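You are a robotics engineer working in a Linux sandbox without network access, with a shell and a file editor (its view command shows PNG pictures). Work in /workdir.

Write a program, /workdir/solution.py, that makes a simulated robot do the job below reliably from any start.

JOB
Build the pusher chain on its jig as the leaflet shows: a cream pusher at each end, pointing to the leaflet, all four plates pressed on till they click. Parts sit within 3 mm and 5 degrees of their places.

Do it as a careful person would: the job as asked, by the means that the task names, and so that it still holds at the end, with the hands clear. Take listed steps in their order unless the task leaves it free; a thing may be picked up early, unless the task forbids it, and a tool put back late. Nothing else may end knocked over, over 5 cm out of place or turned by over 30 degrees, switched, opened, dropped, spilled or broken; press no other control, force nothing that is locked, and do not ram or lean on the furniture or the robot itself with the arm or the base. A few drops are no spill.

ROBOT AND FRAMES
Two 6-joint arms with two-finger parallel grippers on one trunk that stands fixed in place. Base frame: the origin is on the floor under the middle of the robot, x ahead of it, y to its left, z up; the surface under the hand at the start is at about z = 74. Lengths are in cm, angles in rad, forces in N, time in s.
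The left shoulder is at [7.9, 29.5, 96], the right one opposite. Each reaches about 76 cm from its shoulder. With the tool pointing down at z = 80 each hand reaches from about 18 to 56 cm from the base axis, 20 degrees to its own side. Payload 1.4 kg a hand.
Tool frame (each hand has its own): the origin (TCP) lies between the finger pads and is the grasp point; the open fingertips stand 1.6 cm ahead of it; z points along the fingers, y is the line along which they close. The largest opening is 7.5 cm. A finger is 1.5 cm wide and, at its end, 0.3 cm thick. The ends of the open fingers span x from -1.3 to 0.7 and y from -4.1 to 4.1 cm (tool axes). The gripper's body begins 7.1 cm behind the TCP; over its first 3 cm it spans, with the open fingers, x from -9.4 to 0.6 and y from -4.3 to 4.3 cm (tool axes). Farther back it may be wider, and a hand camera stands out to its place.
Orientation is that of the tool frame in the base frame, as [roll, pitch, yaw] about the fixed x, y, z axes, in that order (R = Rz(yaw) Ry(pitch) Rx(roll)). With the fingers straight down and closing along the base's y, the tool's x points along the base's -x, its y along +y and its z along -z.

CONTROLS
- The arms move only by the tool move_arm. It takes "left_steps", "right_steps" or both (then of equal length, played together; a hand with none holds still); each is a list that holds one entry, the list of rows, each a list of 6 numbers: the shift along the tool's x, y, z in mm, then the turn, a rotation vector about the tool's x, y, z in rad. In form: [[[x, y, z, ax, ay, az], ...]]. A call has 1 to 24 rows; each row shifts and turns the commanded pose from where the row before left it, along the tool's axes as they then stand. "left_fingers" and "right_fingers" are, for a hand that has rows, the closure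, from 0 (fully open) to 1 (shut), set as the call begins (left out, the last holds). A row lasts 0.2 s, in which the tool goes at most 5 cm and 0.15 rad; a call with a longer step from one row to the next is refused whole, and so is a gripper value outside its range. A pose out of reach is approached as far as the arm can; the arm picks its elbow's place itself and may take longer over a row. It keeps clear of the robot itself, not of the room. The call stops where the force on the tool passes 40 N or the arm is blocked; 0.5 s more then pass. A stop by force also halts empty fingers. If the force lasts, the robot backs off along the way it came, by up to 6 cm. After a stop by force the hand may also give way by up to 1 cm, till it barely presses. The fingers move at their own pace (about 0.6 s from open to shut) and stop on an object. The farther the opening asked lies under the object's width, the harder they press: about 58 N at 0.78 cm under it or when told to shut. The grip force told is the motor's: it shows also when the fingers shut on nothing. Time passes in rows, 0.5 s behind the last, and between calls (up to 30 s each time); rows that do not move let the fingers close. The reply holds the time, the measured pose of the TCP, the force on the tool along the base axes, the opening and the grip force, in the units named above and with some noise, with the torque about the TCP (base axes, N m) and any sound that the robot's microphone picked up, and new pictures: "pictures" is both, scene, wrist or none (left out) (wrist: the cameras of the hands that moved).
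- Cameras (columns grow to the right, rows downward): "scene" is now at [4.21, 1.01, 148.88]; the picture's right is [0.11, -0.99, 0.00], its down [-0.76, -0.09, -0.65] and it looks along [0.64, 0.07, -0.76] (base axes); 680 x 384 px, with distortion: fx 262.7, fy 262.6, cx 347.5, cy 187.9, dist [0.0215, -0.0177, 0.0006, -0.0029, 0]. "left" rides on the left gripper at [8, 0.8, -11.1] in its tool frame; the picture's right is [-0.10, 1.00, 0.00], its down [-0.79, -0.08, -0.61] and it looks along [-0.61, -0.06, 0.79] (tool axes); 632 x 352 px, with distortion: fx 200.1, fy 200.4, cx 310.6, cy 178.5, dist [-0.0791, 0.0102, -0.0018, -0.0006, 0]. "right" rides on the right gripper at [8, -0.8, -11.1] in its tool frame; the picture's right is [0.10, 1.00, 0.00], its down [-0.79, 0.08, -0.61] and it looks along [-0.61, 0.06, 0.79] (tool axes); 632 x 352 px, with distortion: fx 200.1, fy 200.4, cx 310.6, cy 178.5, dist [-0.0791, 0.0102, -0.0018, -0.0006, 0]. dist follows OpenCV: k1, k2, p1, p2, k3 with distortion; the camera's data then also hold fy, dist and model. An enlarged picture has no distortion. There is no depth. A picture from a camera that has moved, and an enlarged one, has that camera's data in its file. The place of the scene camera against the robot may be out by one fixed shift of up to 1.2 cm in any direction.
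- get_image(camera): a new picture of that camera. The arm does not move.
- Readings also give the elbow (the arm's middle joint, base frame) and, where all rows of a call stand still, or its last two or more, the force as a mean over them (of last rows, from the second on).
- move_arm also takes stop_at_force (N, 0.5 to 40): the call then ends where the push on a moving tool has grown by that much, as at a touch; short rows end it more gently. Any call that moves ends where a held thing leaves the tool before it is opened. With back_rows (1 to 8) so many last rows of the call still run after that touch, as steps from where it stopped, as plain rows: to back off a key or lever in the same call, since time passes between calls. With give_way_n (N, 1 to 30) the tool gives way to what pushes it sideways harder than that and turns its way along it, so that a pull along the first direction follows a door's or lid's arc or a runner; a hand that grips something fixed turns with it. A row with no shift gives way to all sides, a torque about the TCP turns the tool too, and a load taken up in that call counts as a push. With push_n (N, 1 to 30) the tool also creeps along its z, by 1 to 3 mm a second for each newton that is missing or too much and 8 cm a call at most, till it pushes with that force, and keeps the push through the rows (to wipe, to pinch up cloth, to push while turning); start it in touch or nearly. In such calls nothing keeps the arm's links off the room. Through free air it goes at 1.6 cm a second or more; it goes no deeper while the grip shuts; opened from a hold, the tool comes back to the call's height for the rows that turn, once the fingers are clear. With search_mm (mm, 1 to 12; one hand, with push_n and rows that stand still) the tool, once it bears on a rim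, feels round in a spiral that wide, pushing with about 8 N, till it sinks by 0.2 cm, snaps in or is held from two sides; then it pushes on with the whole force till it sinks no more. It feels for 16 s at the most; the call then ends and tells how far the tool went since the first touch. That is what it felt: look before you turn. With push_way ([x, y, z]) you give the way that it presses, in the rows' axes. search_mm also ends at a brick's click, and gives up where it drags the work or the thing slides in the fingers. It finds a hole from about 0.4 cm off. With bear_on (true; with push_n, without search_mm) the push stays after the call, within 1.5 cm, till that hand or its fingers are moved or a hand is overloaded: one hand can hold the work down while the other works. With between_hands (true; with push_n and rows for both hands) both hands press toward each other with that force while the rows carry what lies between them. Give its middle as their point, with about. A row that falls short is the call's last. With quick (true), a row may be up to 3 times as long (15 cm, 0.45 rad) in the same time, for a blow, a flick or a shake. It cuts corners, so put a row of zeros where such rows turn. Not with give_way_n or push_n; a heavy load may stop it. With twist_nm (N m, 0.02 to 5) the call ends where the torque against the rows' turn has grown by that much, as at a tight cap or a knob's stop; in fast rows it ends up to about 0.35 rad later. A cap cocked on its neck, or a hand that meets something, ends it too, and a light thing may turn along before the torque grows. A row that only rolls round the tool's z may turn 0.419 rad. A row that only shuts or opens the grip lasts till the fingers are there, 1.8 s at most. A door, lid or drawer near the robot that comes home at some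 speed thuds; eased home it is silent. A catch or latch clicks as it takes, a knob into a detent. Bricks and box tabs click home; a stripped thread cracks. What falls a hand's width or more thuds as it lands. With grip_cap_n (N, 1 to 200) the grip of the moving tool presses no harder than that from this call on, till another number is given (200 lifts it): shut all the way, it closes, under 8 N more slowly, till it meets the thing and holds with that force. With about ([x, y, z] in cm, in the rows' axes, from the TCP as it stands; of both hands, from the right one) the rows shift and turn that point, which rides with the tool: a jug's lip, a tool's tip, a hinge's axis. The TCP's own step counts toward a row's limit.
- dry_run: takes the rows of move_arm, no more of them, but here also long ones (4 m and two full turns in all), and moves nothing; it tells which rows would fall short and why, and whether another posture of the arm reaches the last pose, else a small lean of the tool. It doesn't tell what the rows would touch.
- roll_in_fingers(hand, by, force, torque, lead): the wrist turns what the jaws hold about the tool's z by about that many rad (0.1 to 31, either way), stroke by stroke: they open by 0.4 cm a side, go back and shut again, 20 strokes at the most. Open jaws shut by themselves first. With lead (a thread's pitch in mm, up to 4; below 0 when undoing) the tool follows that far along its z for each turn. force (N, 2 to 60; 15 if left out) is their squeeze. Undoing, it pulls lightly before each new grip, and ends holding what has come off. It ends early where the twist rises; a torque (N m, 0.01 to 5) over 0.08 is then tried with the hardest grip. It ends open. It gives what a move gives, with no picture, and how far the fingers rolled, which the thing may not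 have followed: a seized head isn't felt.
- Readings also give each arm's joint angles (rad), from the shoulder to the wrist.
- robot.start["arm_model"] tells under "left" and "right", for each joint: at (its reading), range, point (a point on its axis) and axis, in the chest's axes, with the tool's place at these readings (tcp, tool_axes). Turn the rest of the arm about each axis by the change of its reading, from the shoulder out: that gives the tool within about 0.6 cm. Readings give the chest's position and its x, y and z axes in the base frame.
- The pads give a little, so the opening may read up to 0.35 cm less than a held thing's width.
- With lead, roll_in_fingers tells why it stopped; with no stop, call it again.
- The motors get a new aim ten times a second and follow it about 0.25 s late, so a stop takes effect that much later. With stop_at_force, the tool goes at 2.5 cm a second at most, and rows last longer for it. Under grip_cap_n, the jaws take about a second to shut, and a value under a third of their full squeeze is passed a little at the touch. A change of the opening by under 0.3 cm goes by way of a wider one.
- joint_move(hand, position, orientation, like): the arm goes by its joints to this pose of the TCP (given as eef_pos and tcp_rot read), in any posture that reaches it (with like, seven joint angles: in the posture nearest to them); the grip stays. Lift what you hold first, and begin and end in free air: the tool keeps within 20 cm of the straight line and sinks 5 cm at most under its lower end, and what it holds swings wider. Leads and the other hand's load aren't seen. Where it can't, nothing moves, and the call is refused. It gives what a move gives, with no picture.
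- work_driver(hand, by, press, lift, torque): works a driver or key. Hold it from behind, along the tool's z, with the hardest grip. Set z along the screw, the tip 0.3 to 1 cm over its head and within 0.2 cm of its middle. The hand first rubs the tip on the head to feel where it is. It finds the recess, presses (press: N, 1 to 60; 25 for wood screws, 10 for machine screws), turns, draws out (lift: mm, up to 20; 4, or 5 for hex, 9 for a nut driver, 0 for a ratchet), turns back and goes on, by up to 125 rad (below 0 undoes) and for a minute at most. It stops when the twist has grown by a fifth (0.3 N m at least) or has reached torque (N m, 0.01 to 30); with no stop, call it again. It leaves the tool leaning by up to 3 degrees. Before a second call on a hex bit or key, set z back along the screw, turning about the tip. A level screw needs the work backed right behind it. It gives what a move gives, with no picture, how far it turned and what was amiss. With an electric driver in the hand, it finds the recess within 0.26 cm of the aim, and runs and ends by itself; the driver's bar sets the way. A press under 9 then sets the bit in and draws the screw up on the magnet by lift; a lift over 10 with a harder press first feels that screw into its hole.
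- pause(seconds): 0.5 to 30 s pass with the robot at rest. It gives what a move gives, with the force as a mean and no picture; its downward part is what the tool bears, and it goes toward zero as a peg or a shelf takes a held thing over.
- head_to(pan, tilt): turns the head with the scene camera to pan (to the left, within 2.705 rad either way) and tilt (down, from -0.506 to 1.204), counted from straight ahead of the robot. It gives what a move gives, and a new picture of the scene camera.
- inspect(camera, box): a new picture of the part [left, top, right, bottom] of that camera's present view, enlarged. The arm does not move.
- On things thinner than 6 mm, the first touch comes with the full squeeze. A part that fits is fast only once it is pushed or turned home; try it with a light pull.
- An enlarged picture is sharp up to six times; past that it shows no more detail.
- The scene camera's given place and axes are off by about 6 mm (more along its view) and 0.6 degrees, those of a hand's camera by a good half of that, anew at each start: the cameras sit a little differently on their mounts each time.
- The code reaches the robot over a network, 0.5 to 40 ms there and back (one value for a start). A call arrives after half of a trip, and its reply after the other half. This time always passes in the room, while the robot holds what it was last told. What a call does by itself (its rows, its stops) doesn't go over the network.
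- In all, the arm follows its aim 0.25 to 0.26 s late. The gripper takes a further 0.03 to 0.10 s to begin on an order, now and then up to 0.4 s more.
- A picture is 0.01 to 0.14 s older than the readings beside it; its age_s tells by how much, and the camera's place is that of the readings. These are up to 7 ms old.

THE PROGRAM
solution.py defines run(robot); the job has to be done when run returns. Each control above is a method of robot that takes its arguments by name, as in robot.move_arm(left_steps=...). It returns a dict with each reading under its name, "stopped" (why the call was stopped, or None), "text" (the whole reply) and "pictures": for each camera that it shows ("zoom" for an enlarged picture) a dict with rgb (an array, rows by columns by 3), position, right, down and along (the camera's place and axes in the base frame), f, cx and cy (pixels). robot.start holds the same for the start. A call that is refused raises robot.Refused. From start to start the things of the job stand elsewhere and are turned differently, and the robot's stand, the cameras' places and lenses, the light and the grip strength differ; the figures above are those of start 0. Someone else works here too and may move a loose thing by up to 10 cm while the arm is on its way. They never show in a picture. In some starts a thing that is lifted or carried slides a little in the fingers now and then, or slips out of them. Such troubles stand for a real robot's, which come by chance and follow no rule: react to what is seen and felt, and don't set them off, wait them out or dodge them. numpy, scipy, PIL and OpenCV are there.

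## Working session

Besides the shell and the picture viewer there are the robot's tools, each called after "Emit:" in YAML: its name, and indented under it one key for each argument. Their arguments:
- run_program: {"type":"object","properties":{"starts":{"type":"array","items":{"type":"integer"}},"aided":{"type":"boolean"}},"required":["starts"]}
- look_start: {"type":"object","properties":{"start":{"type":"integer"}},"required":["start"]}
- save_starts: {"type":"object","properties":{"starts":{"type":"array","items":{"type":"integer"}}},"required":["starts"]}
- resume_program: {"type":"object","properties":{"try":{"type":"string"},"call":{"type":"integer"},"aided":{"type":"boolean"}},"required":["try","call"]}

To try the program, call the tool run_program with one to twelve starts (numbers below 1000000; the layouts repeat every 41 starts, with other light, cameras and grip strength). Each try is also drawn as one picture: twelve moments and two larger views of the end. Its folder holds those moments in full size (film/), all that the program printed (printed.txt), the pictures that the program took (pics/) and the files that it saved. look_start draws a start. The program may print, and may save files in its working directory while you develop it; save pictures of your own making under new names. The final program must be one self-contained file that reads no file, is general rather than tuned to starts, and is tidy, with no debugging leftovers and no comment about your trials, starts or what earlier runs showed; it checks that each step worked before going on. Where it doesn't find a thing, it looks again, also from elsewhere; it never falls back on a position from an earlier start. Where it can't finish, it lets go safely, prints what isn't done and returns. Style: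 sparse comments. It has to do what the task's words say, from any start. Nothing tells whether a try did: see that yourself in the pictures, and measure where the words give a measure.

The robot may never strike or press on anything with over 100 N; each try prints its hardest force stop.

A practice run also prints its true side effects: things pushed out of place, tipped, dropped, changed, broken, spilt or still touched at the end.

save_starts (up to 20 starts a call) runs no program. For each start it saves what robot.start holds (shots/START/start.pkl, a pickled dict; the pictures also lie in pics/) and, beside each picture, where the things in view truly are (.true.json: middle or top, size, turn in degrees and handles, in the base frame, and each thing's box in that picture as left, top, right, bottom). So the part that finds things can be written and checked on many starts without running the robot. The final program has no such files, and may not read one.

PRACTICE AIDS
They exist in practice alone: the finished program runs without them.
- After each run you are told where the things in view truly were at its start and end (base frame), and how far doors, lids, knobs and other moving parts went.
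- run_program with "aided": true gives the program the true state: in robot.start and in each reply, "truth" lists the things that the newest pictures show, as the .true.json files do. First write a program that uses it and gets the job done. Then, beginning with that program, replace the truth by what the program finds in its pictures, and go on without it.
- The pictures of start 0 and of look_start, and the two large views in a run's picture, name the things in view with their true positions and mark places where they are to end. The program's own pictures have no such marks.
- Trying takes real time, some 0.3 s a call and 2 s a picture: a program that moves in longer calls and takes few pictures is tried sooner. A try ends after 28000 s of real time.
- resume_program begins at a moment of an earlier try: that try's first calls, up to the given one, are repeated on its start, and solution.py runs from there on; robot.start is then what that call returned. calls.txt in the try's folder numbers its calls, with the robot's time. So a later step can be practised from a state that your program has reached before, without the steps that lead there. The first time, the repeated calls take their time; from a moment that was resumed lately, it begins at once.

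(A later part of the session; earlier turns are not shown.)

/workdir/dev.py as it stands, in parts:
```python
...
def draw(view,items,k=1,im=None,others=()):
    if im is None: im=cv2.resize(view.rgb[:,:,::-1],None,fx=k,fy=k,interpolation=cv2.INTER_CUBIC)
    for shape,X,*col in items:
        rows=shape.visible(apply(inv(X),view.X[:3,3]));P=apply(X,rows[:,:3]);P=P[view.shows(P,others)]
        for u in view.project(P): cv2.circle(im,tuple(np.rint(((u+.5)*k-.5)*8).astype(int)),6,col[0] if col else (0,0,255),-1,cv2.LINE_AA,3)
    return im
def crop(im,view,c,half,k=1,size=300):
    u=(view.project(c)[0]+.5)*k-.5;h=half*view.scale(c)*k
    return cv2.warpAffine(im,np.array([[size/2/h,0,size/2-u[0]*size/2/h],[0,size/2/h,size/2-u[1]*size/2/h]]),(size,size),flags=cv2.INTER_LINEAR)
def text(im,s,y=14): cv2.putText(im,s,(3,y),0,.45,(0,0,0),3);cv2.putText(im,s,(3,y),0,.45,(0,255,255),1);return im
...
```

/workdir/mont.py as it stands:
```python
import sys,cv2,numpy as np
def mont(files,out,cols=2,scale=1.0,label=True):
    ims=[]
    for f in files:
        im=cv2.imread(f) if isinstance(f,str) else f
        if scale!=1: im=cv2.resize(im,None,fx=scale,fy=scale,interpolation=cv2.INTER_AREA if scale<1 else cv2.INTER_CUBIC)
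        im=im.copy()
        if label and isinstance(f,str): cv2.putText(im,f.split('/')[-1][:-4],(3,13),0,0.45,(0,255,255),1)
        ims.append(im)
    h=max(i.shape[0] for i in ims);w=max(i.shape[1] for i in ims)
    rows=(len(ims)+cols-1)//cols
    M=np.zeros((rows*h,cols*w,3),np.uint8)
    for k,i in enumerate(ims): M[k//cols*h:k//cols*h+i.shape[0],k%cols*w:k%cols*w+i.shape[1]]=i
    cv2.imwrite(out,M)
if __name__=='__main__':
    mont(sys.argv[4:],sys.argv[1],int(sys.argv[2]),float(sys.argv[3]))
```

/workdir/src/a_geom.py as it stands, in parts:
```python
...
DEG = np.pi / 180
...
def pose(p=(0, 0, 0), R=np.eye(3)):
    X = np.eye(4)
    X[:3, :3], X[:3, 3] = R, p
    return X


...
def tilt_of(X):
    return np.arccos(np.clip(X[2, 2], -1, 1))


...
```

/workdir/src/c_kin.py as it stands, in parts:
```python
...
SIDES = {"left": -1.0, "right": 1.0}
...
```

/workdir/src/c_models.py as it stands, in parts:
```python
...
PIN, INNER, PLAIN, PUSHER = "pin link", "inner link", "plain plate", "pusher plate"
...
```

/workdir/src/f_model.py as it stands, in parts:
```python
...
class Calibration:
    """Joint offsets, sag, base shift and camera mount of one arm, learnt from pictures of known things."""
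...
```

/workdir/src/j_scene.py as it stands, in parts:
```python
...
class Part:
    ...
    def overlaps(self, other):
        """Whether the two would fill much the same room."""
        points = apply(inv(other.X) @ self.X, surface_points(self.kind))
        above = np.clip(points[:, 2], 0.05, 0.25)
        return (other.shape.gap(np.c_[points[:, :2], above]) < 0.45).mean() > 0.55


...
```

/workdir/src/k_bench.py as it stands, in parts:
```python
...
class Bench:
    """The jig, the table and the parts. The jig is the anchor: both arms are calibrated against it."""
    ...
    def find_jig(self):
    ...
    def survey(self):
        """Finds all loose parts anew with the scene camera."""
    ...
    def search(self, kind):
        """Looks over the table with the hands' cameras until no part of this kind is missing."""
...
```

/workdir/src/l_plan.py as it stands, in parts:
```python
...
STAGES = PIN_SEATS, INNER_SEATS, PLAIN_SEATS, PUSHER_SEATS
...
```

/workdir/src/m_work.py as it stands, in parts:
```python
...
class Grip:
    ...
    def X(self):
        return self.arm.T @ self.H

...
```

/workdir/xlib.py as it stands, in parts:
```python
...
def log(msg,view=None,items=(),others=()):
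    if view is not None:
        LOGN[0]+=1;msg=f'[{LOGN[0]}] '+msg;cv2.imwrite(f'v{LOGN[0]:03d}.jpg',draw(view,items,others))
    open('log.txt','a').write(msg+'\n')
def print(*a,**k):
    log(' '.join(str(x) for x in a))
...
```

View /tmp/m.png

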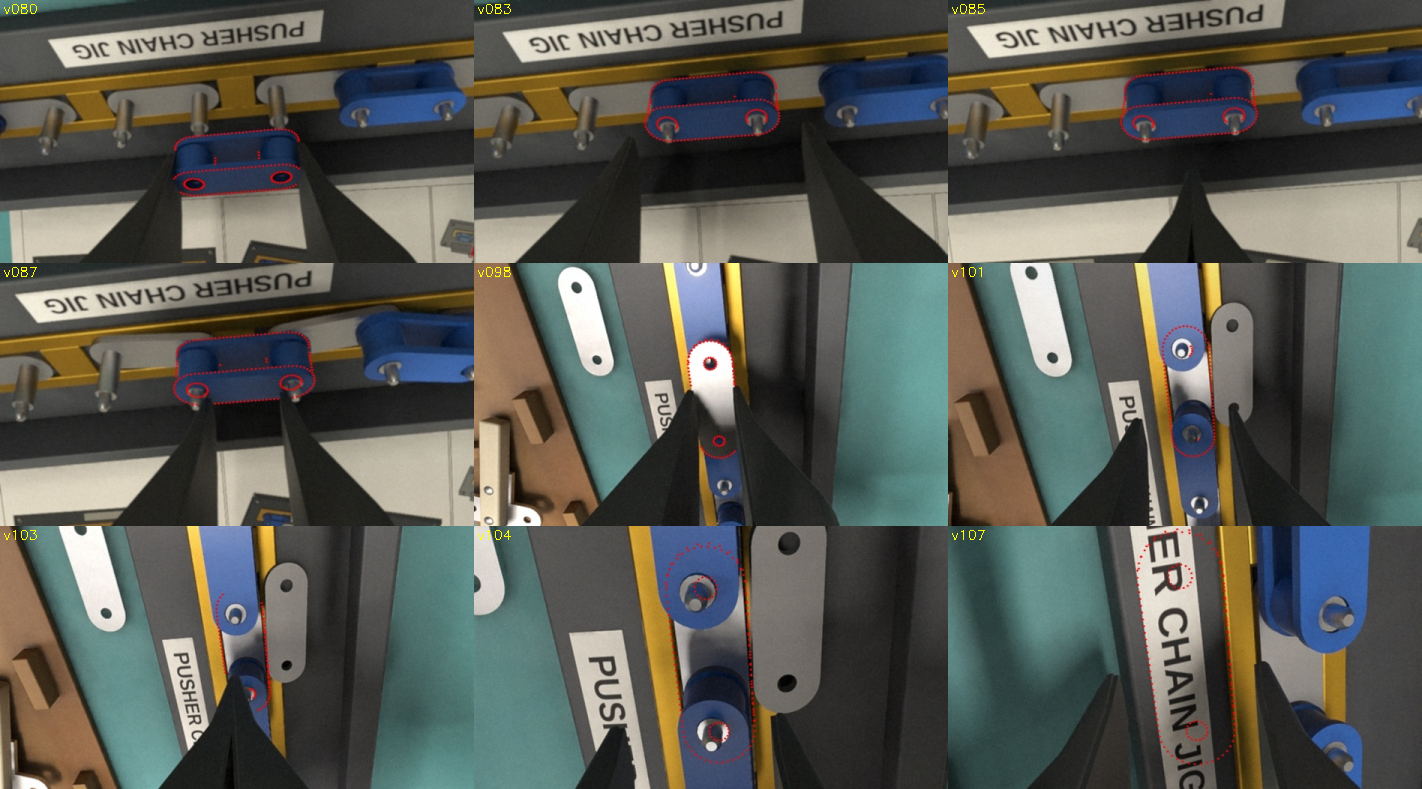

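```bash
cd /workdir && echo INNER; for s in 2 4 6 7 8 9 11 12 13 14 17 18; do awk -v s=$s '/^==/{p=($2=="inner")} p&&/push|examine/{sub(/ rot.*F/," F"); sub(/gap.*/,""); gsub(/  +/," "); printf "%s",$0; if(/examine/)print " s" s}' runs/016_start$s/log.txt; done | sed -e 's/push //g; s/at //g; s/examine//; s/F \[[^]]* \([-0-9.]*\) *\]/F\1/g' | cut -c1-190
```

```text
INNER
 0.1: [-0.7 -0.35 0.19] F1.9 [62]  0.70 [0.37 0.45 0.44] rot [-0.21 -2.05 -0.24] s2
 0.1: [-1.34 0.72 17.7 ] F7.3  0.6: [-1.28 0.64 17.29] F  1.3: [-1.38 0.07 16.14] F8.8  0.1: [-1.45 -0.44 15.58] F6.5  0.6: [-0.99 -0.69 0.9 ] F3.6 [75]  0.59 [2.38 0.44 1.81] rot [ 1.36 -0.
 0.1: [-0.41 -0.49 1.54] F0.2  0.6: [-0.4 -0.53 -0.73] F2.6 [88]  0.65 [-0.64 -0.78 -0.14] rot [-0.08 1.66 -0.29] s2
 0.1: [0.3 0.71 1.14] F1.3 [101]  0.79 [-0.06 -0.19 -0.97] rot [-0.8 0.96 -0.07] s2
 pusher plate [0.91 0.9 ] next 0.45 part pusher plate [34.24 -6.85 75.58] tilt 0 score 0.91 part pusher plate [32.25 3.83 74.38] tilt 9 score 0.90 0.1: [0.13 0. 0.62] F [49]  0.60 [0.14 0.66
 0.1: [-3.07 4.55 23.45] F9.5  0.6: [-3.27 4.74 22.85] F9.8  1.3: [-3.46 4.86 21.81] F13.4  0.1: [-0.57 0.77 16.14] F5.8  0.6: [-0.37 -0.32 -0.09] F0.5 [62]  0.61 [ 1.16 0.37 -0.34] rot [-0.
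 pusher plate [0.91 0.89] next 0.45 part pusher plate [ 28.87 -10.03 74.56] tilt 19 score 0.91 part pusher plate [35.81 2.36 75.36] tilt 18 score 0.89 0.1: [0.33 0.51 0.66] F3.3 [72]  0.63 [
[73] locate pusher plate [0.77] face 1.00 share 0.61 tilt 20.4 z 74.52 d [-1.85 0.13 -0.4 -1.61 0.65 -0.44] 0.1: [0.57 0.8 0.83] F2.2 [86]  0.65 [-0.7 0.68 1.23] rot [ 1.22 -0.04 0.1 ] s4
 pusher plate [0.94 0.9 ] next 0.42 part pusher plate [ 32.82 -23.08 73.98] tilt 1 score 0.94 part pusher plate [35.8 2.36 75.37] tilt 18 score 0.90 0.1: [ 1.48 0.51 13.26] F1.9  0.6: [ 1.08
 0.1: [ 0.22 -0.82 1.12] F3.6 [71]  0.51 [0.1 0.88 0.71] rot [ 8.94 -0.73 -0.47] s6
 0.1: [-0.72 -0.37 0.98] F2.1 [84]  0.75 [ 0.38 -0.37 -0.54] rot [-1.22 1.95 0.23] s6
 pusher plate [0.93 0.89] next 0.56 part pusher plate [ 56.45 -22.12 74.04] tilt 0 score 0.93 part pusher plate [49.24 -9.91 74.5 ] tilt 11 score 0.89 pusher plate [0.93 0.89] next 0.56 part
 0.1: [-1.17 1.55 15.46] F5.4  0.6: [-0.41 1.05 -1.78] F3.9 [72]  0.58 [ 0.55 -0.22 0.81] rot [ 1.72 -0.96 0.08] s7
[74] locate pusher plate [0.86] face 1.00 share 1.00 tilt 0.5 z 74.03 d [-0.4 0.12 -0.39 0.61 0.6 -0.11] 0.1: [ 0.54 -0.05 -0.57] F1.7 [82]  0.79 [-1.37 -0.16 -1.22] rot [ 1.46 -0.65 -0.39] 
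[84] locate pusher plate [0.88] face 0.71 share 0.87 tilt 0.3 z 74.02 d [-0.11 0.91 -0.15 -0.3 -0.35 0.06] 0.1: [ 0.79 -0.07 0.17] F1.9 [93]  0.57 [ 0.14 -0.05 0.88] rot [-0.22 1.09 1.48] s7
 pusher plate [0.94 0.94] next 0.48 part pusher plate [ 35.3 -27.57 73.99] tilt 0 score 0.94 part pusher plate [36.3 2.73 74.22] tilt 9 score 0.94 0.1: [-0.54 -0.7 0.58] F2.5 [50]  0.62 [ 0.
 0.1: [0.6 0.41 0.68] F4.8 [59]  0.60 [1.82 0.81 2.22] rot [ 0.43 -0.49 0.11] s8
 0.1: [ 0.64 0.25 14.07] F6.2  0.6: [ 0.76 -0.16 3.35] F2.2  1.3: [ 0.64 -0.36 -2.38] F5.3 [73]  0.59 [ 0.49 -0.22 1.31] rot [ 0.93 -2.01 -0.08] s8
 0.1: [ 1.87 0.45 14.34] F4.7  0.6: [ 1.76 -0.79 -1.67] F2.9 [87]  0.66 [ 0.3 -0.58 -0.9 ] rot [0.45 1.14 0.09] s8
 pusher plate [0.93 0.86] next 0.46 part pusher plate [28.73 2.76 74.06] tilt 0 score 0.93 part pusher plate [33.2 -4.68 75.66] tilt 17 score 0.86 0.1: [ 0.56 -0.04 2.99] F0.5  0.6: [ 0.62 -
 0.1: [ 0.62 1.07 17.9 ] F  0.6: [ 0.21 1.42 17.13] F6.6  1.3: [0.73 0.76 1.48] F2.1 [66]  0.61 [1.38 0.43 1.67] rot [-0.11 -0.81 -0.34] s9
 0.1: [-0.63 -0.61 0.18] F0.8 [79]  0.55 [-1. 0.23 1.42] rot [1.13 0.24 0.25] s9
 0.1: [-0.2 0.21 -0.57] F-0.4 [92]  0.60 [ 0. 0.3 -0.05] rot [ 0.65 -0.22 0.1 ] s9
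 pusher plate [0.92 0.88] next 0.46 part pusher plate [50.79 31.33 74.04] tilt 0 score 0.92 part pusher plate [32.92 8.04 75.74] tilt 14 score 0.88 0.1: [ 0.73 -0.71 16.8 ] F7.7  0.6: [ 1.51
 0.1: [-0.18 0.12 0.58] F1.2 [68]  0.47 [-0.22 -0.49 1.18] rot [-0.24 0.75 0.36] s11
 pusher plate [0.96 0.94] next 0.51 part pusher plate [43.51 31.87 74.04] tilt 0 score 0.96 part pusher plate [50.32 30.35 74.01] tilt 0 score 0.94 0.1: [-0.23 -0.03 1.21] F0.8  0.6: [-0.26 
[85]  0.46 [-0.57 0.12 1.82] rot [10.1 1.89 1.23] s11
[87]  0.38 [-2.78 -3.07 6.07] rot [ 8.95 0.73 -0.56] s11
 pusher plate [0.96 0.94] next 0.51 part pusher plate [43.52 31.87 74.05] tilt 0 score 0.96 part pusher plate [50.33 30.37 73.97] tilt 0 score 0.94 0.1: [0.17 2.04 2.75] F1.6  0.6: [0.26 2.7
 pusher plate [0.96 0.93] next 0.51 part pusher plate [43.51 31.87 74.05] tilt 0 score 0.96 part pusher plate [50.31 30.35 74.02] tilt 0 score 0.93 pusher plate [0.96 0.94] next 0.5 part pus
 0.1: [-0.98 0.91 16.12] F6.9  0.6: [-0.86 0.54 15.43] F  1.3: [-1.64 -0.09 -0.95] F6.2 [63]  0.64 [-0.3 -0.54 1.18] rot [-2.07 -0.58 0.25] s12
 0.1: [-0.76 -0.14 1.57] F2.7  0.6: [-0.9 0.1 1.06] F4.9 [72]  0.58 [ 0.39 0.02 -0.11] rot [0.88 2.74 0. ] s12
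[78] locate pusher plate [0.9] face 1.00 share 0.92 tilt 0.5 z 75.67 d [-1.46 0.67 1.2 0.8 0.88 -0.23] 0.1: [ 0.1 0.09 -0.84] F0.4 [87]  0.65 [ 0.39 -0.74 -0.15] rot [-0.35 -1.01 0.02] s12
 pusher plate [0.94 0.93] next 0.43 part pusher plate [44.2 22.4 74.06] tilt 1 score 0.94 part pusher plate [36.56 4.59 75.55] tilt 1 score 0.93 0.1: [ 0.17 0.18 16.97] F6.5  0.6: [ 0.41 -0.
 0.1: [-0.09 0.25 17.36] F  0.6: [-0.17 0.03 16.28] F7.4  1.3: [ 0.23 -0.61 -1.02] F6.7 [62]  0.53 [-0.25 -0.85 1.3 ] rot [0.51 0.58 0.67] s13
 0.1: [ 0.79 -0.51 0.51] F1.5 [71]  0.49 [0.34 0.94 0.39] rot [10.42 0.67 0.81] s13
 0.1: [ 0.19 0.63 16.45] F7.2  0.6: [ 0.15 1.26 16.11] F8.1  1.3: [ 0.15 1.6 15.86] F9.7  0.1: [-0.59 1.41 17.58] F6.1  0.6: [-0.51 1.6 16.43] F8.2  1.3: [-0.04 2.23 16.23] F9.8  0.1: [-0.96
 pusher plate [0.95 0.93] next 0.43 part pusher plate [ 47.99 -10.65 74.57] tilt 1 score 0.95 part pusher plate [ 61.65 -24.96 74. ] tilt 0 score 0.93 0.1: [-0.29 0.71 3.24] F0.7  0.6: [-0.4
 0.1: [ 0.51 -0.25 0.62] F3.6 [69]  0.84 [-0.72 -0.44 -0.83] rot [ 0.06 -0.25 -0.08] s14
 0.1: [0.12 0.52 0.98] F [78]  0.62 [-0.48 0.47 0.16] rot [ 1.02 -0.03 0.16] s14
 0.1: [-0.85 -0.59 0.07] F3.9 [92]  0.60 [-0.88 0.26 1.09] rot [ 2.03 -0.12 -0.41] s14
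 pusher plate [0.95 0.93] next 0.51 part pusher plate [ 33.19 -14.56 74.58] tilt 1 score 0.95 part pusher plate [46.9 15.28 74.01] tilt 1 score 0.93 0.1: [-0.14 -0.05 2.6 ] F  0.6: [-0.07 -0
 0.1: [ 0.23 0.72 11.12] F1.8  0.6: [ 0.27 -0. 0.75] F2.4 [61]  0.65 [1.45 0.31 2.02] rot [ 1.09 -0.81 -0.11] s17
 0.1: [0.32 0.39 5.62] F0.6  0.6: [0.56 0.61 1.59] F2.7  1.3: [0.52 0.7 1.19] F4.8 [70]  0.61 [2.05 0.35 2.16] rot [ 1.34 -0.54 0.22] s17
 0.1: [-0.07 -0.04 0.62] F0.6 [83]  0.57 [-0.57 -0. 1.11] rot [-0.4 1.13 0.36] s17
 pusher plate [0.91 0.85] next 0.46 part pusher plate [26.18 9.27 75.59] tilt 0 score 0.91 part pusher plate [26.27 -1.79 75.6 ] tilt 25 score 0.85 0.1: [-1.16 1.05 17.63] F6.3  0.6: [-1.19 
 0.1: [-2.15 0.55 18.23] F7.9  0.6: [-2.69 0.13 17.44] F8.8  1.3: [-2.94 -0.12 17.1 ] F10.1  0.1: [-2.38 0.19 18.43] F7.6  0.6: [-2.62 1.02 16.29] F3.8  1.3: [-2.09 -0.21 1.84] F [89]  0.52 
 0.1: [-0.04 -0.33 3.21] F1.2  0.6: [-0.14 -0.13 1.3 ] F  1.3: [-0.07 -0.21 0.59] F6.4 [98]  0.56 [ 2.28 -0.2 2.18] rot [ 1.25 -0.54 -0.41] s18
 0.1: [ 0.4 -0.92 0.33] F1.6 [111]  0.72 [ 0.04 -1.01 0.39] rot [ 0.26 -0.31 -0.12] s18
 pusher plate [0.95 0.94] next 0.42 part pusher plate [ 46.57 -23.27 74.04] tilt 0 score 0.95 part pusher plate [ 52.19 -25.57 73.97] tilt 0 score 0.94
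```

```bash
cd /workdir && awk '/^== plain plate \[42.08/{p=1} p&&n++<120' runs/016_start2/log.txt | grep -E '^==|examine|push|over|HEARD|force (4|16|28)|Setb|jig 0.[0-4]|press|NOT' | cut -c1-130 | head -48
```

```text
== plain plate [42.08 15.12] left w1.8/1.8 pitch 15 to -3.6 cost 0.4
  over: at [ 0.32 -0.28  5.08] rot [-0.63 -0.4  -0.08] F [ 0.9 -0.6 -0.1] gap 1.62
  push 0.1: at [ 0.24 -0.46  0.54] rot [-0.62 -0.4  -0.08] F [-0.6 -0.1  1.4] gap 1.62
[114] examine 0.97 [ 0.29 -0.79  1.48] rot [-0.37 -1.19 -0.04]
press [180.  15.]
[116] examine 0.99 [-0.09 -0.9   2.09] rot [-0.12  2.24  0.13]
   HEARD snap
   force 4 off [ 0.29  0.15 -2.56] F [-1.09  0.39  6.56] snaps 1
   force 16 off [-0.76 -0.75 -3.61] F [-3.52  0.96 17.77] snaps 1
Setback: one plain plate is not where it was seen
   pusher plate [0.91 0.9 ] next 0.44
  part pusher plate [34.24 -6.85 75.58] tilt 0 score 0.91
  part pusher plate [32.25  3.83 74.38] tilt 9 score 0.90
== plain plate [ 40.75 -17.42] right w1.8/1.8 pitch 1 to [ 34.95 -15.57  74.  ] cost 3.3
== plain plate [ 35.06 -15.48] left w1.8/1.8 pitch 23 to 3.6 cost 1.1
  over: at [-0.05  0.23  6.81] rot [-0.38 -0.26  0.08] F [-2.1  0.4  1.4] gap 1.62
  push 0.1: at [0.26 1.97 5.13] rot [ 0.13 -0.34  0.1 ] F [-3.2  1.4  0.9] gap 1.62
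  push 0.6: at [-0.    1.32  1.55] rot [ 0.09 -0.33  0.1 ] F [-2.  -0.1  0.9] gap 1.62
[130] examine 0.90 [-0.32  0.41  1.41] rot [ 1.1  -1.75  0.25]
press [ 90. -30.]
[132] examine 0.87 [-0.23  1.01  1.23] rot [ 1.74 -0.08  0.1 ]
   HEARD snap
   force 4 off [ 0.27 -1.07 -1.87] F [-0.47  0.9   5.01] snaps 1
   force 16 off [-0.52 -3.16 -3.37] F [-1.48  0.86 16.02] snaps 1
   pusher plate [0.91 0.9 ] next 0.45
  part pusher plate [34.24 -6.85 75.58] tilt 0 score 0.91
  part pusher plate [32.25  3.83 74.37] tilt 9 score 0.90
[133] locate pusher plate [0.89] face 1.00 share 0.94 tilt 0.5 z 75.79 d [-2.27 -0.13  2.11 -0.22  0.35 -0.03]
== pusher plate [34.01 -6.86] left w1.2/1.2 pitch 14 to -10.8 cost 0.9
[134] locate pusher plate [0.87] face 0.71 share 0.98 tilt 0.4 z 75.77 d [-0.54  0.04 -0.2   0.08 -0.19 -0.08]
  over: at [0.14 0.15 8.51] rot [-0.32  0.07  0.28] F [ 2.8 -1.1  0.7] gap 1.08
  push 0.1: at [0.13 2.08 6.03] rot [ 0.24 -0.07  0.3 ] F [-0.9  0.2  0.4] gap 1.08
  push 0.6: at [0.04 1.72 5.73] rot [ 0.24 -0.07  0.31] F [-1.7  0.6  3.4] gap 1.08
  push 1.3: at [-0.17  1.99  5.77] rot [ 0.27 -0.07  0.31] F [-1.2 -1.3  6.8] gap 1.08
  over: at [0.25 0.12 7.85] rot [-0.58 -0.2   0.04] F [-1.8 -0.3 -0.1] gap 1.08
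  push 0.1: at [0.38 0.46 5.07] rot [-0.65 -0.21  0.03] F [-1.1  0.3 -0.1] gap 1.08
  push 0.6: at [ 0.31 -0.15  4.45] rot [-0.77 -0.21  0.03] F [-1.9  0.4  2.3] gap 1.08
   HEARD snap
  push 1.3: at [ 0.02 -0.83  0.29] rot [-0.81 -0.19 -0.07] F [-1.5  0.6  4. ] gap 1.08
```

```bash
cd /workdir && grep -E 'jig 0.[0-4]|pop|examine' runs/016_start2/log.txt | sed -n '9,22p' | cut -c1-120; python mont.py /tmp/m.png 3 0.75 runs/016_start2/v{075,101,114,130,132,137,141,142,143}.jpg
```

```text
[101] examine 0.79 [-0.06 -0.19 -0.97] rot [-0.8   0.96 -0.07]
[114] examine 0.97 [ 0.29 -0.79  1.48] rot [-0.37 -1.19 -0.04]
[116] examine 0.99 [-0.09 -0.9   2.09] rot [-0.12  2.24  0.13]
[130] examine 0.90 [-0.32  0.41  1.41] rot [ 1.1  -1.75  0.25]
[132] examine 0.87 [-0.23  1.01  1.23] rot [ 1.74 -0.08  0.1 ]
[144] jig 0.18 n 289 d [ 1.15 -0.04 -0.83  0.05  0.01 -0.4 ]
[149] jig 0.40 n 397 d [-1.14  1.02  1.04  0.12 -0.05  0.12]
[151] jig 0.42 n 377 d [ 0.73  0.18 -1.   -0.01 -0.06 -0.21]
[153] examine 0.74 [-0.91  0.88  1.44] rot [-0.3  -1.44  0.53]
[155] examine 0.89 [0.02 0.47 2.37] rot [-0.45 -0.36  0.46]
[160] jig 0.39 n 397 d [-0.76  0.73  1.66  0.12 -0.08  0.11]
[162] jig 0.46 n 375 d [-0.49 -0.46 -0.05  0.05 -0.03 -0.07]
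[164] examine 0.77 [-0.75  1.21  1.58] rot [-1.53 -2.01  0.9 ]
[166] examine 0.72 [0.6  0.06 3.97] rot [-2.71 -1.13  1.32]
```

View /tmp/m.png

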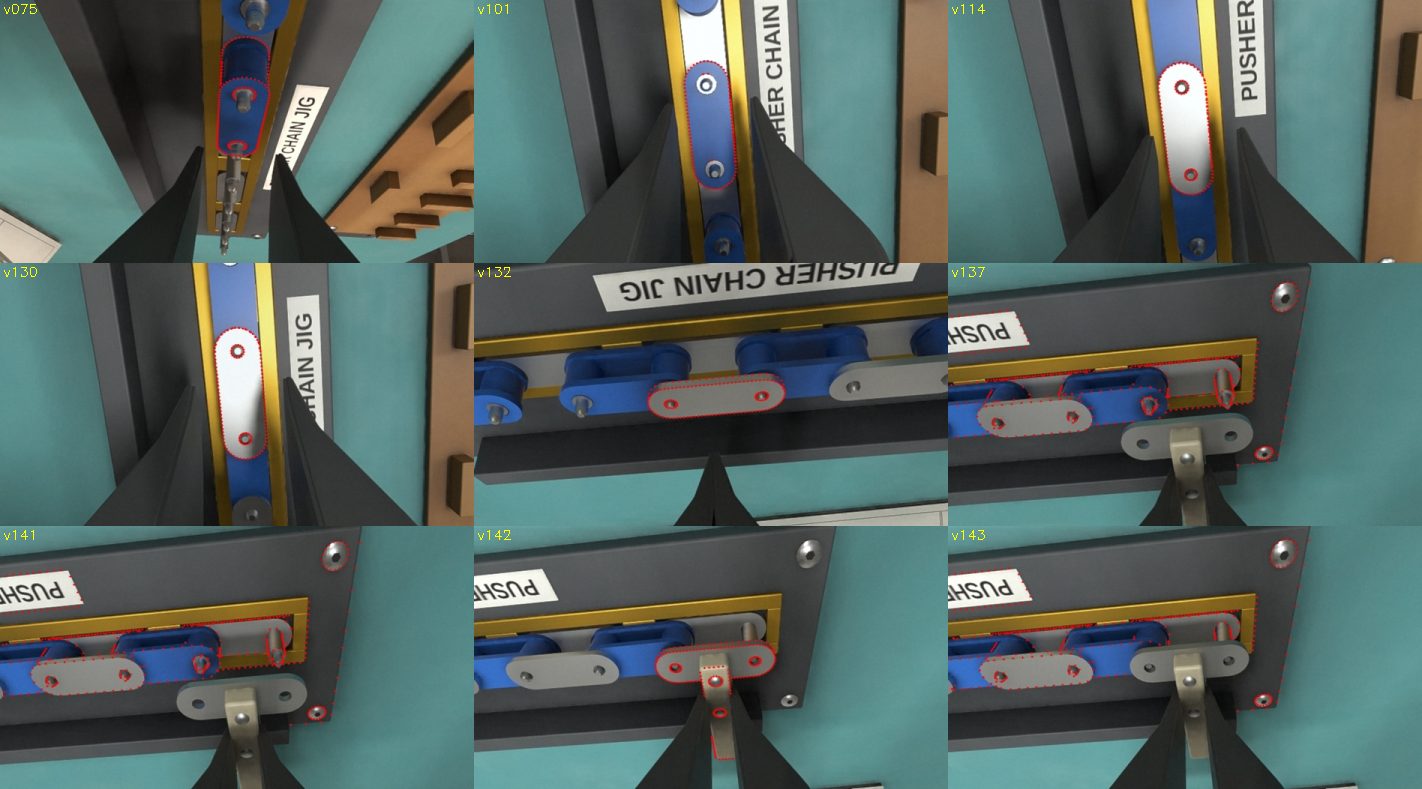

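```bash
cd /workdir && awk '/^== inner link \[40.23/{p=1} p&&n++<75' runs/016_start6/log.txt | grep -E 'locate|Setb|==' | cut -c1-150 | sed -n '3,8p'; awk '/^== plain plate \[ 47.13 -19.34/{p=1} p&&n++<30' runs/016_start13/log.txt | grep -v servo| cut -c1-250 | head -24; n=$(awk '/^== plain plate \[ 47.13 -19.34/{p=1} p&&/^\[/{l=$1} /STOP/{print l;exit}' runs/016_start13/log.txt | tr -d '[]'); python mont.py /tmp/m.png 2 0.9 runs/016_start2/v144.jpg runs/016_start13/v$n.jpg runs/016_start13/film/$(ls runs/016_start13/film | tail -1) runs/016_start6/v099.jpg
```

```text
[85] locate inner link [0.75] face 1.00 share 0.68 tilt 0.5 z 73.97 d [ 1.16 -1.27 -1.23  2.24 -0.31  0.48]
Setback: no hand can get at a inner link
[86] locate inner link [0.75] face 1.00 share 0.68 tilt 0.6 z 73.97 d [ 1.04 -1.11 -1.27  2.21 -0.27  0.42]
Setback: no hand can get at a inner link
[87] locate inner link [0.79] face 1.00 share 0.64 tilt 0.7 z 73.94 d [ 0.16 -0.67 -1.53  2.06 -0.09  0.62]
Setback: no hand can get at a inner link
== plain plate [ 47.13 -19.34] right w5.4/5.4 pitch 37 to 3.6 cost 5.6
[114] locate plain plate [0.9] face 1.00 share 1.00 tilt 0.1 z 73.97 d [-0.96  0.37 -0.59  0.07  0.16  0.21]
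shut gap 5.09 for 5.4 touches True miss [ 1.2   0.59  1.    0.25  0.21 -0.03] F [-2.6   0.03  2.37]
[115] in hand 0.84 share 0.93 gap 5.09 d [ 0.69  0.04  0.72  0.01  0.36 -0.18]
[116] in hand 0.93 share 0.93 gap 5.09 d [ 0.06  0.05  0.08  0.07 -0.44 -0.04]
[117] jig 0.48 n 572 d [-1.54 -0.69  1.63  0.08  0.21  0.01]
[118] in hand 0.97 share 0.93 gap 5.09 d [ 0.25 -0.   -0.41  0.03 -0.02  0.09]
[119] jig 0.48 n 578 d [-0.3  -0.39 -1.19 -0.05  0.09 -0.02]
   trim 10 [-0.17  0.31 -0.02]
  over: at [0.31 0.17 8.45] rot [-0.07  0.39  0.02] F [-1.2 -0.3 -0.7] gap 5.09
  push 0.1: at [-0.45  1.62  7.26] rot [ 0.25  0.56 -0.01] F [-3.9 -1.7  1.6] gap 5.09
  push 0.6: at [-0.3   2.28  7.16] rot [ 0.46  0.55 -0.1 ] F [-2.3 -2.2  2.1] gap 5.09
  push 1.3: at [-1.58  5.57  7.18] rot [ 1.26  0.82 -0.15] F [-1.1 -1.6  3.4] gap 5.09
[120] in hand 0.92 share 0.93 gap 5.09 d [-0.1   0.05  0.15  0.11  0.26  0.02]
[121] jig 0.50 n 574 d [-0.23  0.64  1.23  0.    0.32 -0.06]
[122] in hand 0.96 share 0.93 gap 5.09 d [ 0.09 -0.   -0.22  0.06 -0.18  0.08]
[123] jig 0.51 n 576 d [ 0.3  -0.17  0.11 -0.02  0.11  0.  ]
   trim 20 [0.08 0.38 0.07]
  over: at [ 0.38 -0.03  4.78] rot [ 0.13  0.79 -0.06] F [ 3.5  2.4 -0.3] gap 5.09
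  push 0.1: at [0.04 0.79 2.83] rot [ 0.3   1.05 -0.05] F [-1.7  0.2  1.3] gap 5.09
```

View /tmp/m.png

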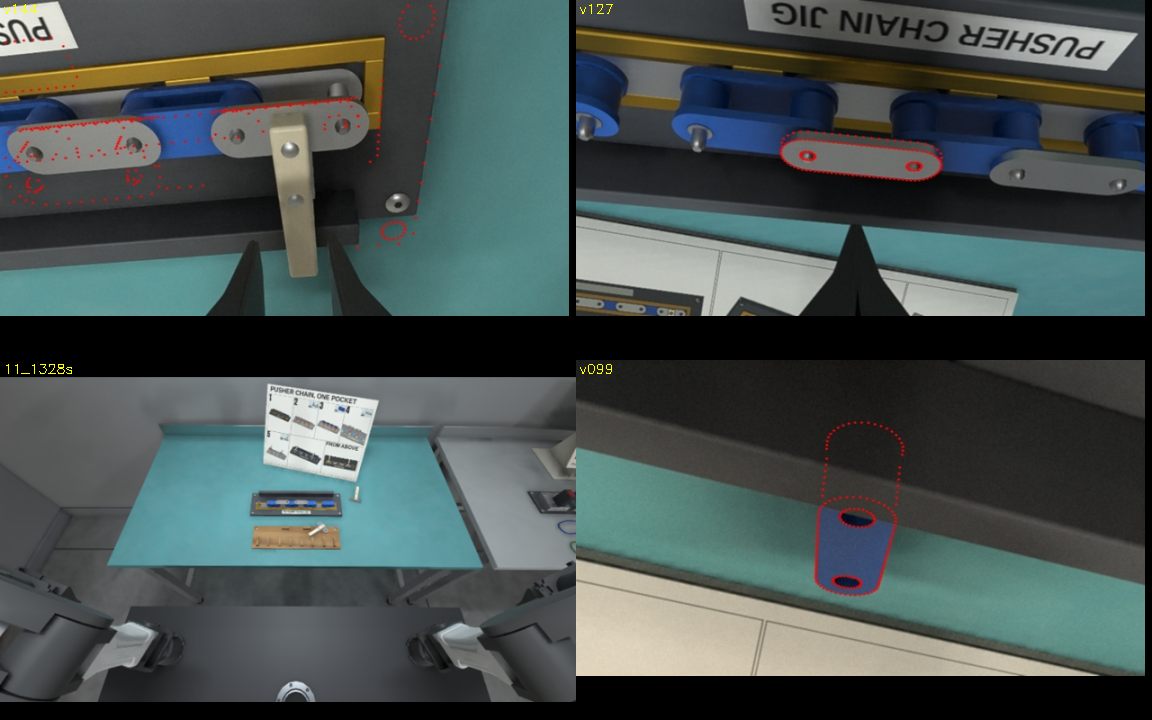

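```bash
cd /workdir && cat > /tmp/st.py <<'E'
import re,glob,sys,numpy as np,collections
L=collections.defaultdict(list)
for s in sys.argv[2:]:
    f=f'runs/{sys.argv[1]}_start{s}/log.txt';kind=None
    for l in open(f):
        if m:=re.search(r'locate (\w+) \w+ \[([^]]*)\] face ([\d.]+) share ([\d.]+)',l): L['loc '+m[1]].append(max(map(float,m[2].split())));L['face '+m[1]].append(float(m[3]))
        if m:=re.match(r'== (\w+)',l):kind=m[1]
        if m:=re.search(r'in hand ([\d.]+)',l):L['hand '+kind].append(float(m[1]))
        if m:=re.search(r'examine ([\d.]+)',l):L['exam '+kind].append(float(m[1]))
        if m:=re.search(r'\] jig ([\d.]+)',l):L['jig'].append(float(m[1]))
        if m:=re.match(r'   (\w+) \w+ \[([^]]*)\] next ([\d.]+)',l):
            L['surv '+m[1]]+=list(map(float,m[2].split()));L['next '+m[1]].append(float(m[3]))
        if m:=re.match(r'   trim (\d+)',l):L['trim'].append(int(m[1]))
for k in sorted(L):
    a=np.sort([x for x in L[k] if x>0 or 'surv' not in k]);print(k,len(a),'low',a[:6],'med',np.median(a),'high',a[-3:])
E
python /tmp/st.py 016 4 7 8 12 13 14 17 18; grep -B3 -A1 '^\[144\]' runs/016_start2/log.txt | cut -c1-120; python - <<'E'
import json,glob
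fs=sorted(glob.glob('/workdir/runs/016_start2/pics/*zoom*.json'));print(len(fs),fs[0]); print(open(fs[100]).read()[:600])
E
```

```text
exam inner 32 low [0.49 0.51 0.52 0.53 0.55 0.56] med 0.615 high [0.79 0.82 0.84]
exam pin 33 low [0.73 0.74 0.76 0.76 0.77 0.77] med 0.81 high [0.85 0.86 0.87]
exam plain 32 low [0.8  0.85 0.86 0.87 0.89 0.9 ] med 0.93 high [0.98 0.98 0.99]
exam pusher 28 low [0.66 0.68 0.77 0.77 0.79 0.81] med 0.86 high [0.91 0.91 0.91]
face inner 83 low [0.   0.   0.2  0.2  0.27 0.33] med 1.0 high [1. 1. 1.]
face pin 78 low [0.   0.33 0.36 0.4  0.6  0.6 ] med 1.0 high [1. 1. 1.]
face plain 60 low [0.2  0.4  0.47 0.5  0.67 0.67] med 1.0 high [1. 1. 1.]
face pusher 50 low [0.17 0.17 0.25 0.5  0.58 0.6 ] med 1.0 high [1. 1. 1.]
hand inner 122 low [0.6  0.61 0.61 0.62 0.63 0.64] med 0.755 high [0.86 0.87 0.88]
hand pin 109 low [0.58 0.6  0.6  0.6  0.64 0.64] med 0.73 high [0.82 0.82 0.83]
hand plain 66 low [0.67 0.71 0.72 0.72 0.74 0.76] med 0.9 high [0.97 0.97 0.98]
hand pusher 60 low [0.55 0.56 0.61 0.66 0.68 0.68] med 0.825 high [0.93 0.93 0.93]
jig 333 low [0.44 0.44 0.45 0.46 0.47 0.47] med 0.65 high [0.86 0.88 0.88]
loc inner 83 low [0.01 0.02 0.65 0.67 0.69 0.7 ] med 0.81 high [0.87 0.93 0.95]
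loc pin 78 low [0.03 0.61 0.63 0.64 0.65 0.66] med 0.76 high [0.85 0.85 0.86]
loc plain 60 low [0.52 0.54 0.67 0.78 0.84 0.88] med 0.96 high [0.99 0.99 0.99]
loc pusher 50 low [0.67 0.74 0.75 0.76 0.76 0.77] med 0.84 high [0.89 0.9  0.91]
next inner 28 low [0. 0. 0. 0. 0. 0.] med 0.08499999999999999 high [0.21 0.28 0.29]
next pin 18 low [0.39 0.39 0.4  0.42 0.42 0.42] med 0.43 high [0.45 0.45 0.45]
next plain 62 low [0.52 0.55 0.57 0.63 0.64 0.64] med 0.69 high [0.87 0.87 0.87]
next pusher 69 low [0.41 0.42 0.42 0.42 0.42 0.42] med 0.44 high [0.52 0.53 0.57]
surv inner 112 low [0.63 0.63 0.63 0.64 0.71 0.72] med 0.8 high [0.86 0.87 0.87]
surv pin 72 low [0.63 0.63 0.63 0.67 0.67 0.67] med 0.77 high [0.85 0.85 0.85]
surv plain 124 low [0.68 0.68 0.69 0.7  0.7  0.71] med 0.965 high [1. 1. 1.]
surv pusher 138 low [0.82 0.83 0.83 0.84 0.84 0.84] med 0.93 high [0.95 0.95 0.95]
trim 104 low [0 0 0 0 0 0] med 7.0 high [20 21 22]
  push 0.6: at [ 0.31 -0.15  4.45] rot [-0.77 -0.21  0.03] F [-1.9  0.4  2.3] gap 1.08
   HEARD snap
  push 1.3: at [ 0.02 -0.83  0.29] rot [-0.81 -0.19 -0.07] F [-1.5  0.6  4. ] gap 1.08
[144] jig 0.18 n 289 d [ 1.15 -0.04 -0.83  0.05  0.01 -0.4 ]
Setback: the hand's camera does not make out the jig
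247 /workdir/runs/016_start2/pics/008_zoom.json
{"position": [26.06, 37.35, 87.76], "right": [0.3754, 0.9268, -0.0081], "down": [0.632, -0.2496, 0.7337], "along": [0.6781, -0.2805, -0.6793], "f": 637.1, "cx": 315.9, "cy": 240.8, "age_s": 0.022}
```

```bash
cd /workdir && python - <<'E'
import json,glob,cv2,numpy as np
fs=sorted(glob.glob('/workdir/runs/016_start2/pics/*zoom*.png'))
ims=[cv2.resize(cv2.imread(f),(64,36),interpolation=cv2.INTER_AREA).astype(float) for f in fs]
for v in (141,143,144,149,153):
    a=cv2.resize(cv2.imread(f'runs/016_start2/v{v}.jpg'),(64,36),interpolation=cv2.INTER_AREA)
    i=np.argmin([np.abs(a-b).mean() for b in ims]);print(v,fs[i][-14:],open(fs[i][:-3]+'json').read())
E
```

```text
141 s/932_zoom.png {"position": [45.4, 18.45, 91.77], "right": [0.1005, 0.9939, 0.0473], "down": [0.6896, -0.1038, 0.7167], "along": [0.7172, -0.0394, -0.6958], "f": 428.2, "cx": 326.7, "cy": 321.7, "age_s": 0.038}
143 s/942_zoom.png {"position": [45.56, 18.33, 89.78], "right": [0.1062, 0.9932, 0.0492], "down": [0.7024, -0.1099, 0.7032], "along": [0.7039, -0.0402, -0.7092], "f": 390.9, "cx": 325.7, "cy": 266.3, "age_s": 0.016}
144 s/953_zoom.png {"position": [45.51, 18.43, 92.16], "right": [0.1093, 0.9931, 0.0438], "down": [0.7164, -0.1093, 0.6892], "along": [0.6891, -0.044, -0.7233], "f": 500.8, "cx": 325.4, "cy": 328.8, "age_s": 0.042}
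149 s/992_zoom.png {"position": [43.62, 18.4, 89.91], "right": [0.1014, 0.9919, 0.0774], "down": [0.5743, -0.1219, 0.8095], "along": [0.8123, -0.0377, -0.582], "f": 411.5, "cx": 327.5, "cy": 331.5, "age_s": 0.019}
153 /1016_zoom.png {"position": [43.65, 18.01, 90.18], "right": [0.0822, 0.9915, 0.1007], "down": [0.5848, -0.1298, 0.8007], "along": [0.807, -0.0069, -0.5905], "f": 464.9, "cx": 331.5, "cy": 351.9, "age_s": 0.046}
```

```bash
cd /workdir && cat > replay.py <<'E'
"""replays the scene-camera surveys of a run: bench,list of tile sets"""
exec(open('/workdir/dev.py').read())
import json,re,builtins
def pic(f):
    d=json.load(open(f[:-3]+'json'));d['rgb']=cv2.imread(f)[:,:,::-1].copy();return d
def print(*a,**k):pass
def report_parts(b):pass
class FakeRobot:
    def __init__(s,run):
        fs=sorted(glob.glob(f'/workdir/runs/{run}/pics/*.png'),key=lambda f:int(os.path.basename(f).split('_')[0]))
        s.whole=[f for f in fs if f.endswith('scene.png')];s.z=[f for f in fs if f.endswith('zoom.png') and json.load(open(f[:-3]+'json'))['position'][2]>140];s.i=0
    def head_to(s,**k):return {'pictures':{'scene':pic(s.whole[-1])}}
    def inspect(s,**k):s.i+=1;return {'pictures':{'zoom':pic(s.z[s.i-1])}}
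class A:
    def __init__(s,side):s.side=side;s.cal=Calibration(side);s.parked=True
def replay(run):
    b=Bench.__new__(Bench);b.robot=FakeRobot(run);b.arms=[A(k) for k in SIDES];b.parts=[];b.mishaps=[];b.rise=0;b.find_jig();return b
def goto(b,k,stages=0):
    b.robot.i=1+9*k;b.parts=[]
    for st in STAGES[:stages]:
        for seat in st:
            p=Part(seat.kind,b.jig@seat.pose(),None);p.seat=seat;b.parts.append(p)
E
cat > /tmp/g.py <<'E'
exec(open('/workdir/replay.py').read())
ims=[]
orig=candidates
for s in sys.argv[2:]:
    b=replay(f'016_start{s}');txt=open(f'/workdir/runs/016_start{s}/log.txt').read()
    n=txt[:txt.index('== plain plate',txt.rindex('== inner'))].count('   plain plate [')-1
    allc=[]
    def candidates(view,*a):
        for p in orig(view,*a):
            allc.append((p,view));yield p
    goto(b,n,2);b.survey();shown=[]
    for p,v in sorted([c for c in allc if c[0].kind==PLAIN],key=lambda c:-c[0].score):
        if p.score>.55 and not any(p.overlaps(q) for q in shown+[q for q in b.parts if q.kind!=PLAIN]) and len(shown)<5:
            shown.append(p);im=draw(v,[(p.shape,p.X)],2);ims.append(text(crop(im,v,p.middle,5,2,190),f'{s} {p.score:.2f} t{tilt_of(p.X)/DEG:.0f} z{p.X[2,3]-74:.1f}'))
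pickle.dump(ims,open(sys.argv[1],'wb'))
E
(python /tmp/g.py /tmp/g0.pkl 4 7 8 12 & python /tmp/g.py /tmp/g1.pkl 13 14 17 18; wait); python - <<'E'
import pickle,numpy as np,cv2
ims=pickle.load(open('/tmp/g0.pkl','rb'))+pickle.load(open('/tmp/g1.pkl','rb'));c=8
ims+=[ims[0]*0]*(-len(ims)%c);cv2.imwrite('/tmp/m.png',np.vstack([np.hstack(ims[i:i+c]) for i in range(0,len(ims),c)]))
E
```

```text
(no output)
```

View /tmp/m.png

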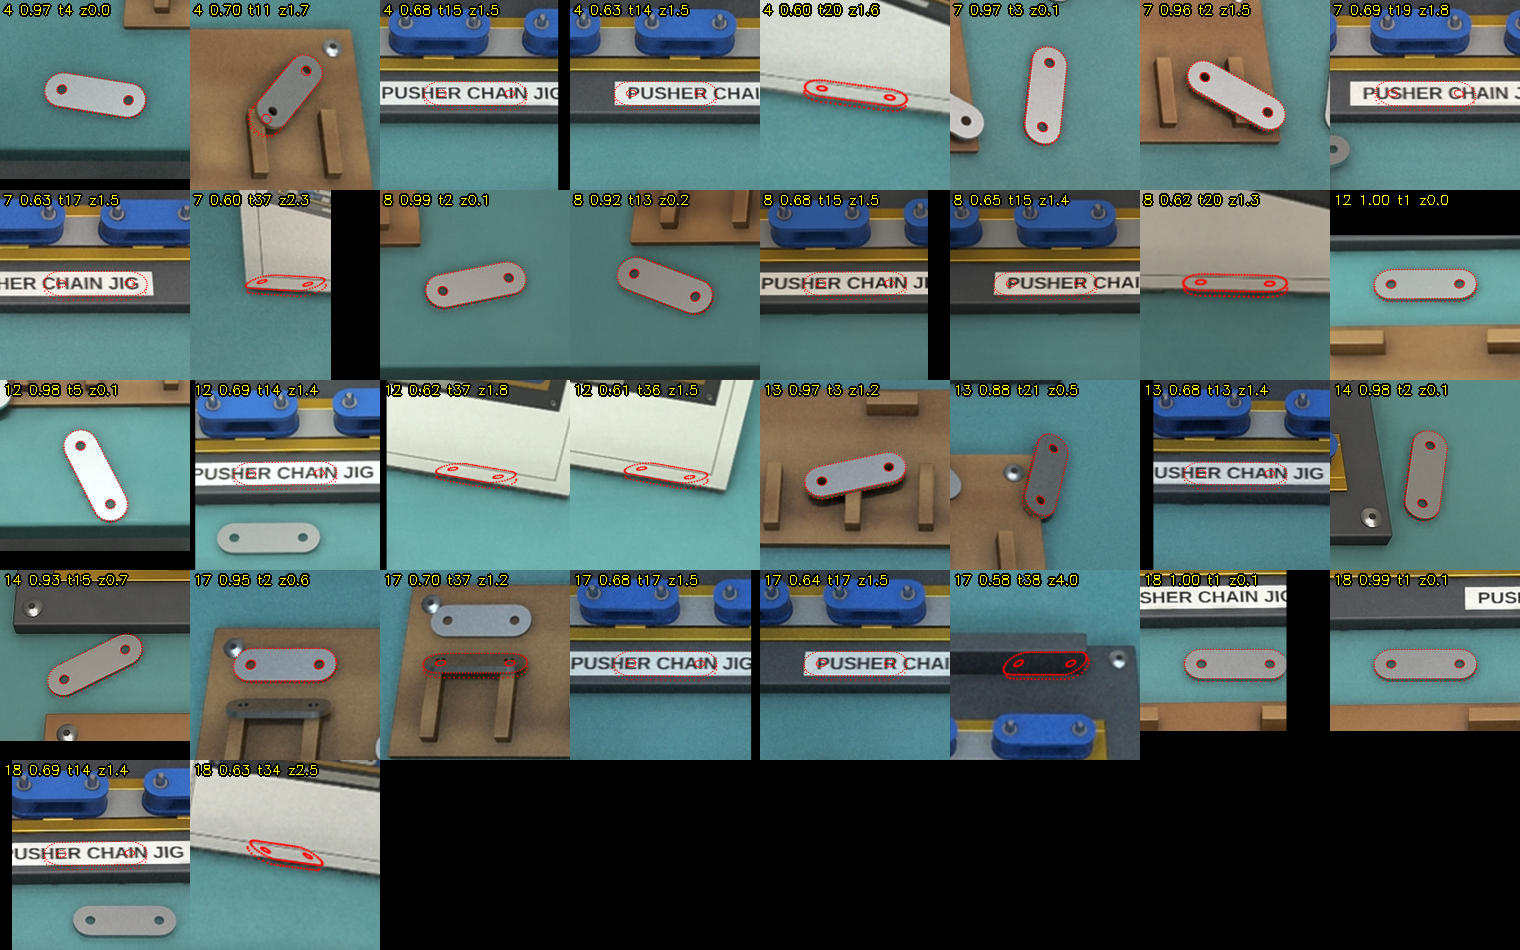

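```bash
cd /workdir && python - <<'E'
import re,glob,numpy as np
for f in sorted(glob.glob('runs/01[56]_*/log.txt')):
    k=0
    for l in open(f):
        if l.startswith('=='):k=0;h=l[3:14]
        if m:=re.search(r'in hand ([\d.]+).* d \[([^]]*)\]',l):
            d=np.array(m[2].split(),float);k+=1
            if (k>1 and (np.abs(d[:3]).max()>1.6 or np.abs(d[3:]).max()>3)) or np.abs(d[:3]).max()>3.5 or np.abs(d[3:]).max()>6:print(f[5:17],h,k,m[1],d)
E
grep -h -B6 'no hand can' runs/016_start8/log.txt | grep locate | cut -c1-150; grep -h -A3 'trim' runs/016_start{4,7,8,12,13,14,17,18}/log.txt | grep -c trim; awk '/^==/{k=$2} /examine/&&k=="pin"{print}' runs/016_start{2,4,6,7,8,9,11,12,13,14,17,18}/log.txt | sed 's/.*rot \[ *//' | awk '{a=($1<0?-$1:$1); if(a>3)b++; else if(a>m)m=a; n++} END{print n,b,m}'
```

```text
015_start5/l pin link -1 2 0.78 [ 0.28  0.22  4.44  1.35 -0.24  0.18]
015_start5/l pin link -3 1 0.73 [ 0.33 -0.02  9.34 -0.24 -0.13  0.4 ]
016_start11/ pusher plat 1 0.79 [-0.66  0.36  6.51  1.73 -3.34  0.75]
016_start11/ inner link  2 0.80 [ 0.34 -0.    2.08 -0.01  0.02  0.03]
016_start2/l pin link [6 2 0.83 [ 1.1   0.16 -2.03  0.28  0.34  0.5 ]
016_start9/l pin link [4 1 0.74 [ 1.96 -0.28  5.02 -1.1  -0.01  1.09]
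[99] locate plain plate [0.84 0.82] face 0.93 share 1.00 tilt 12.8 z 73.69 d [-2.1   1.14 -4.72  3.59 -0.43  0.92]
104
51 2 1.49
```

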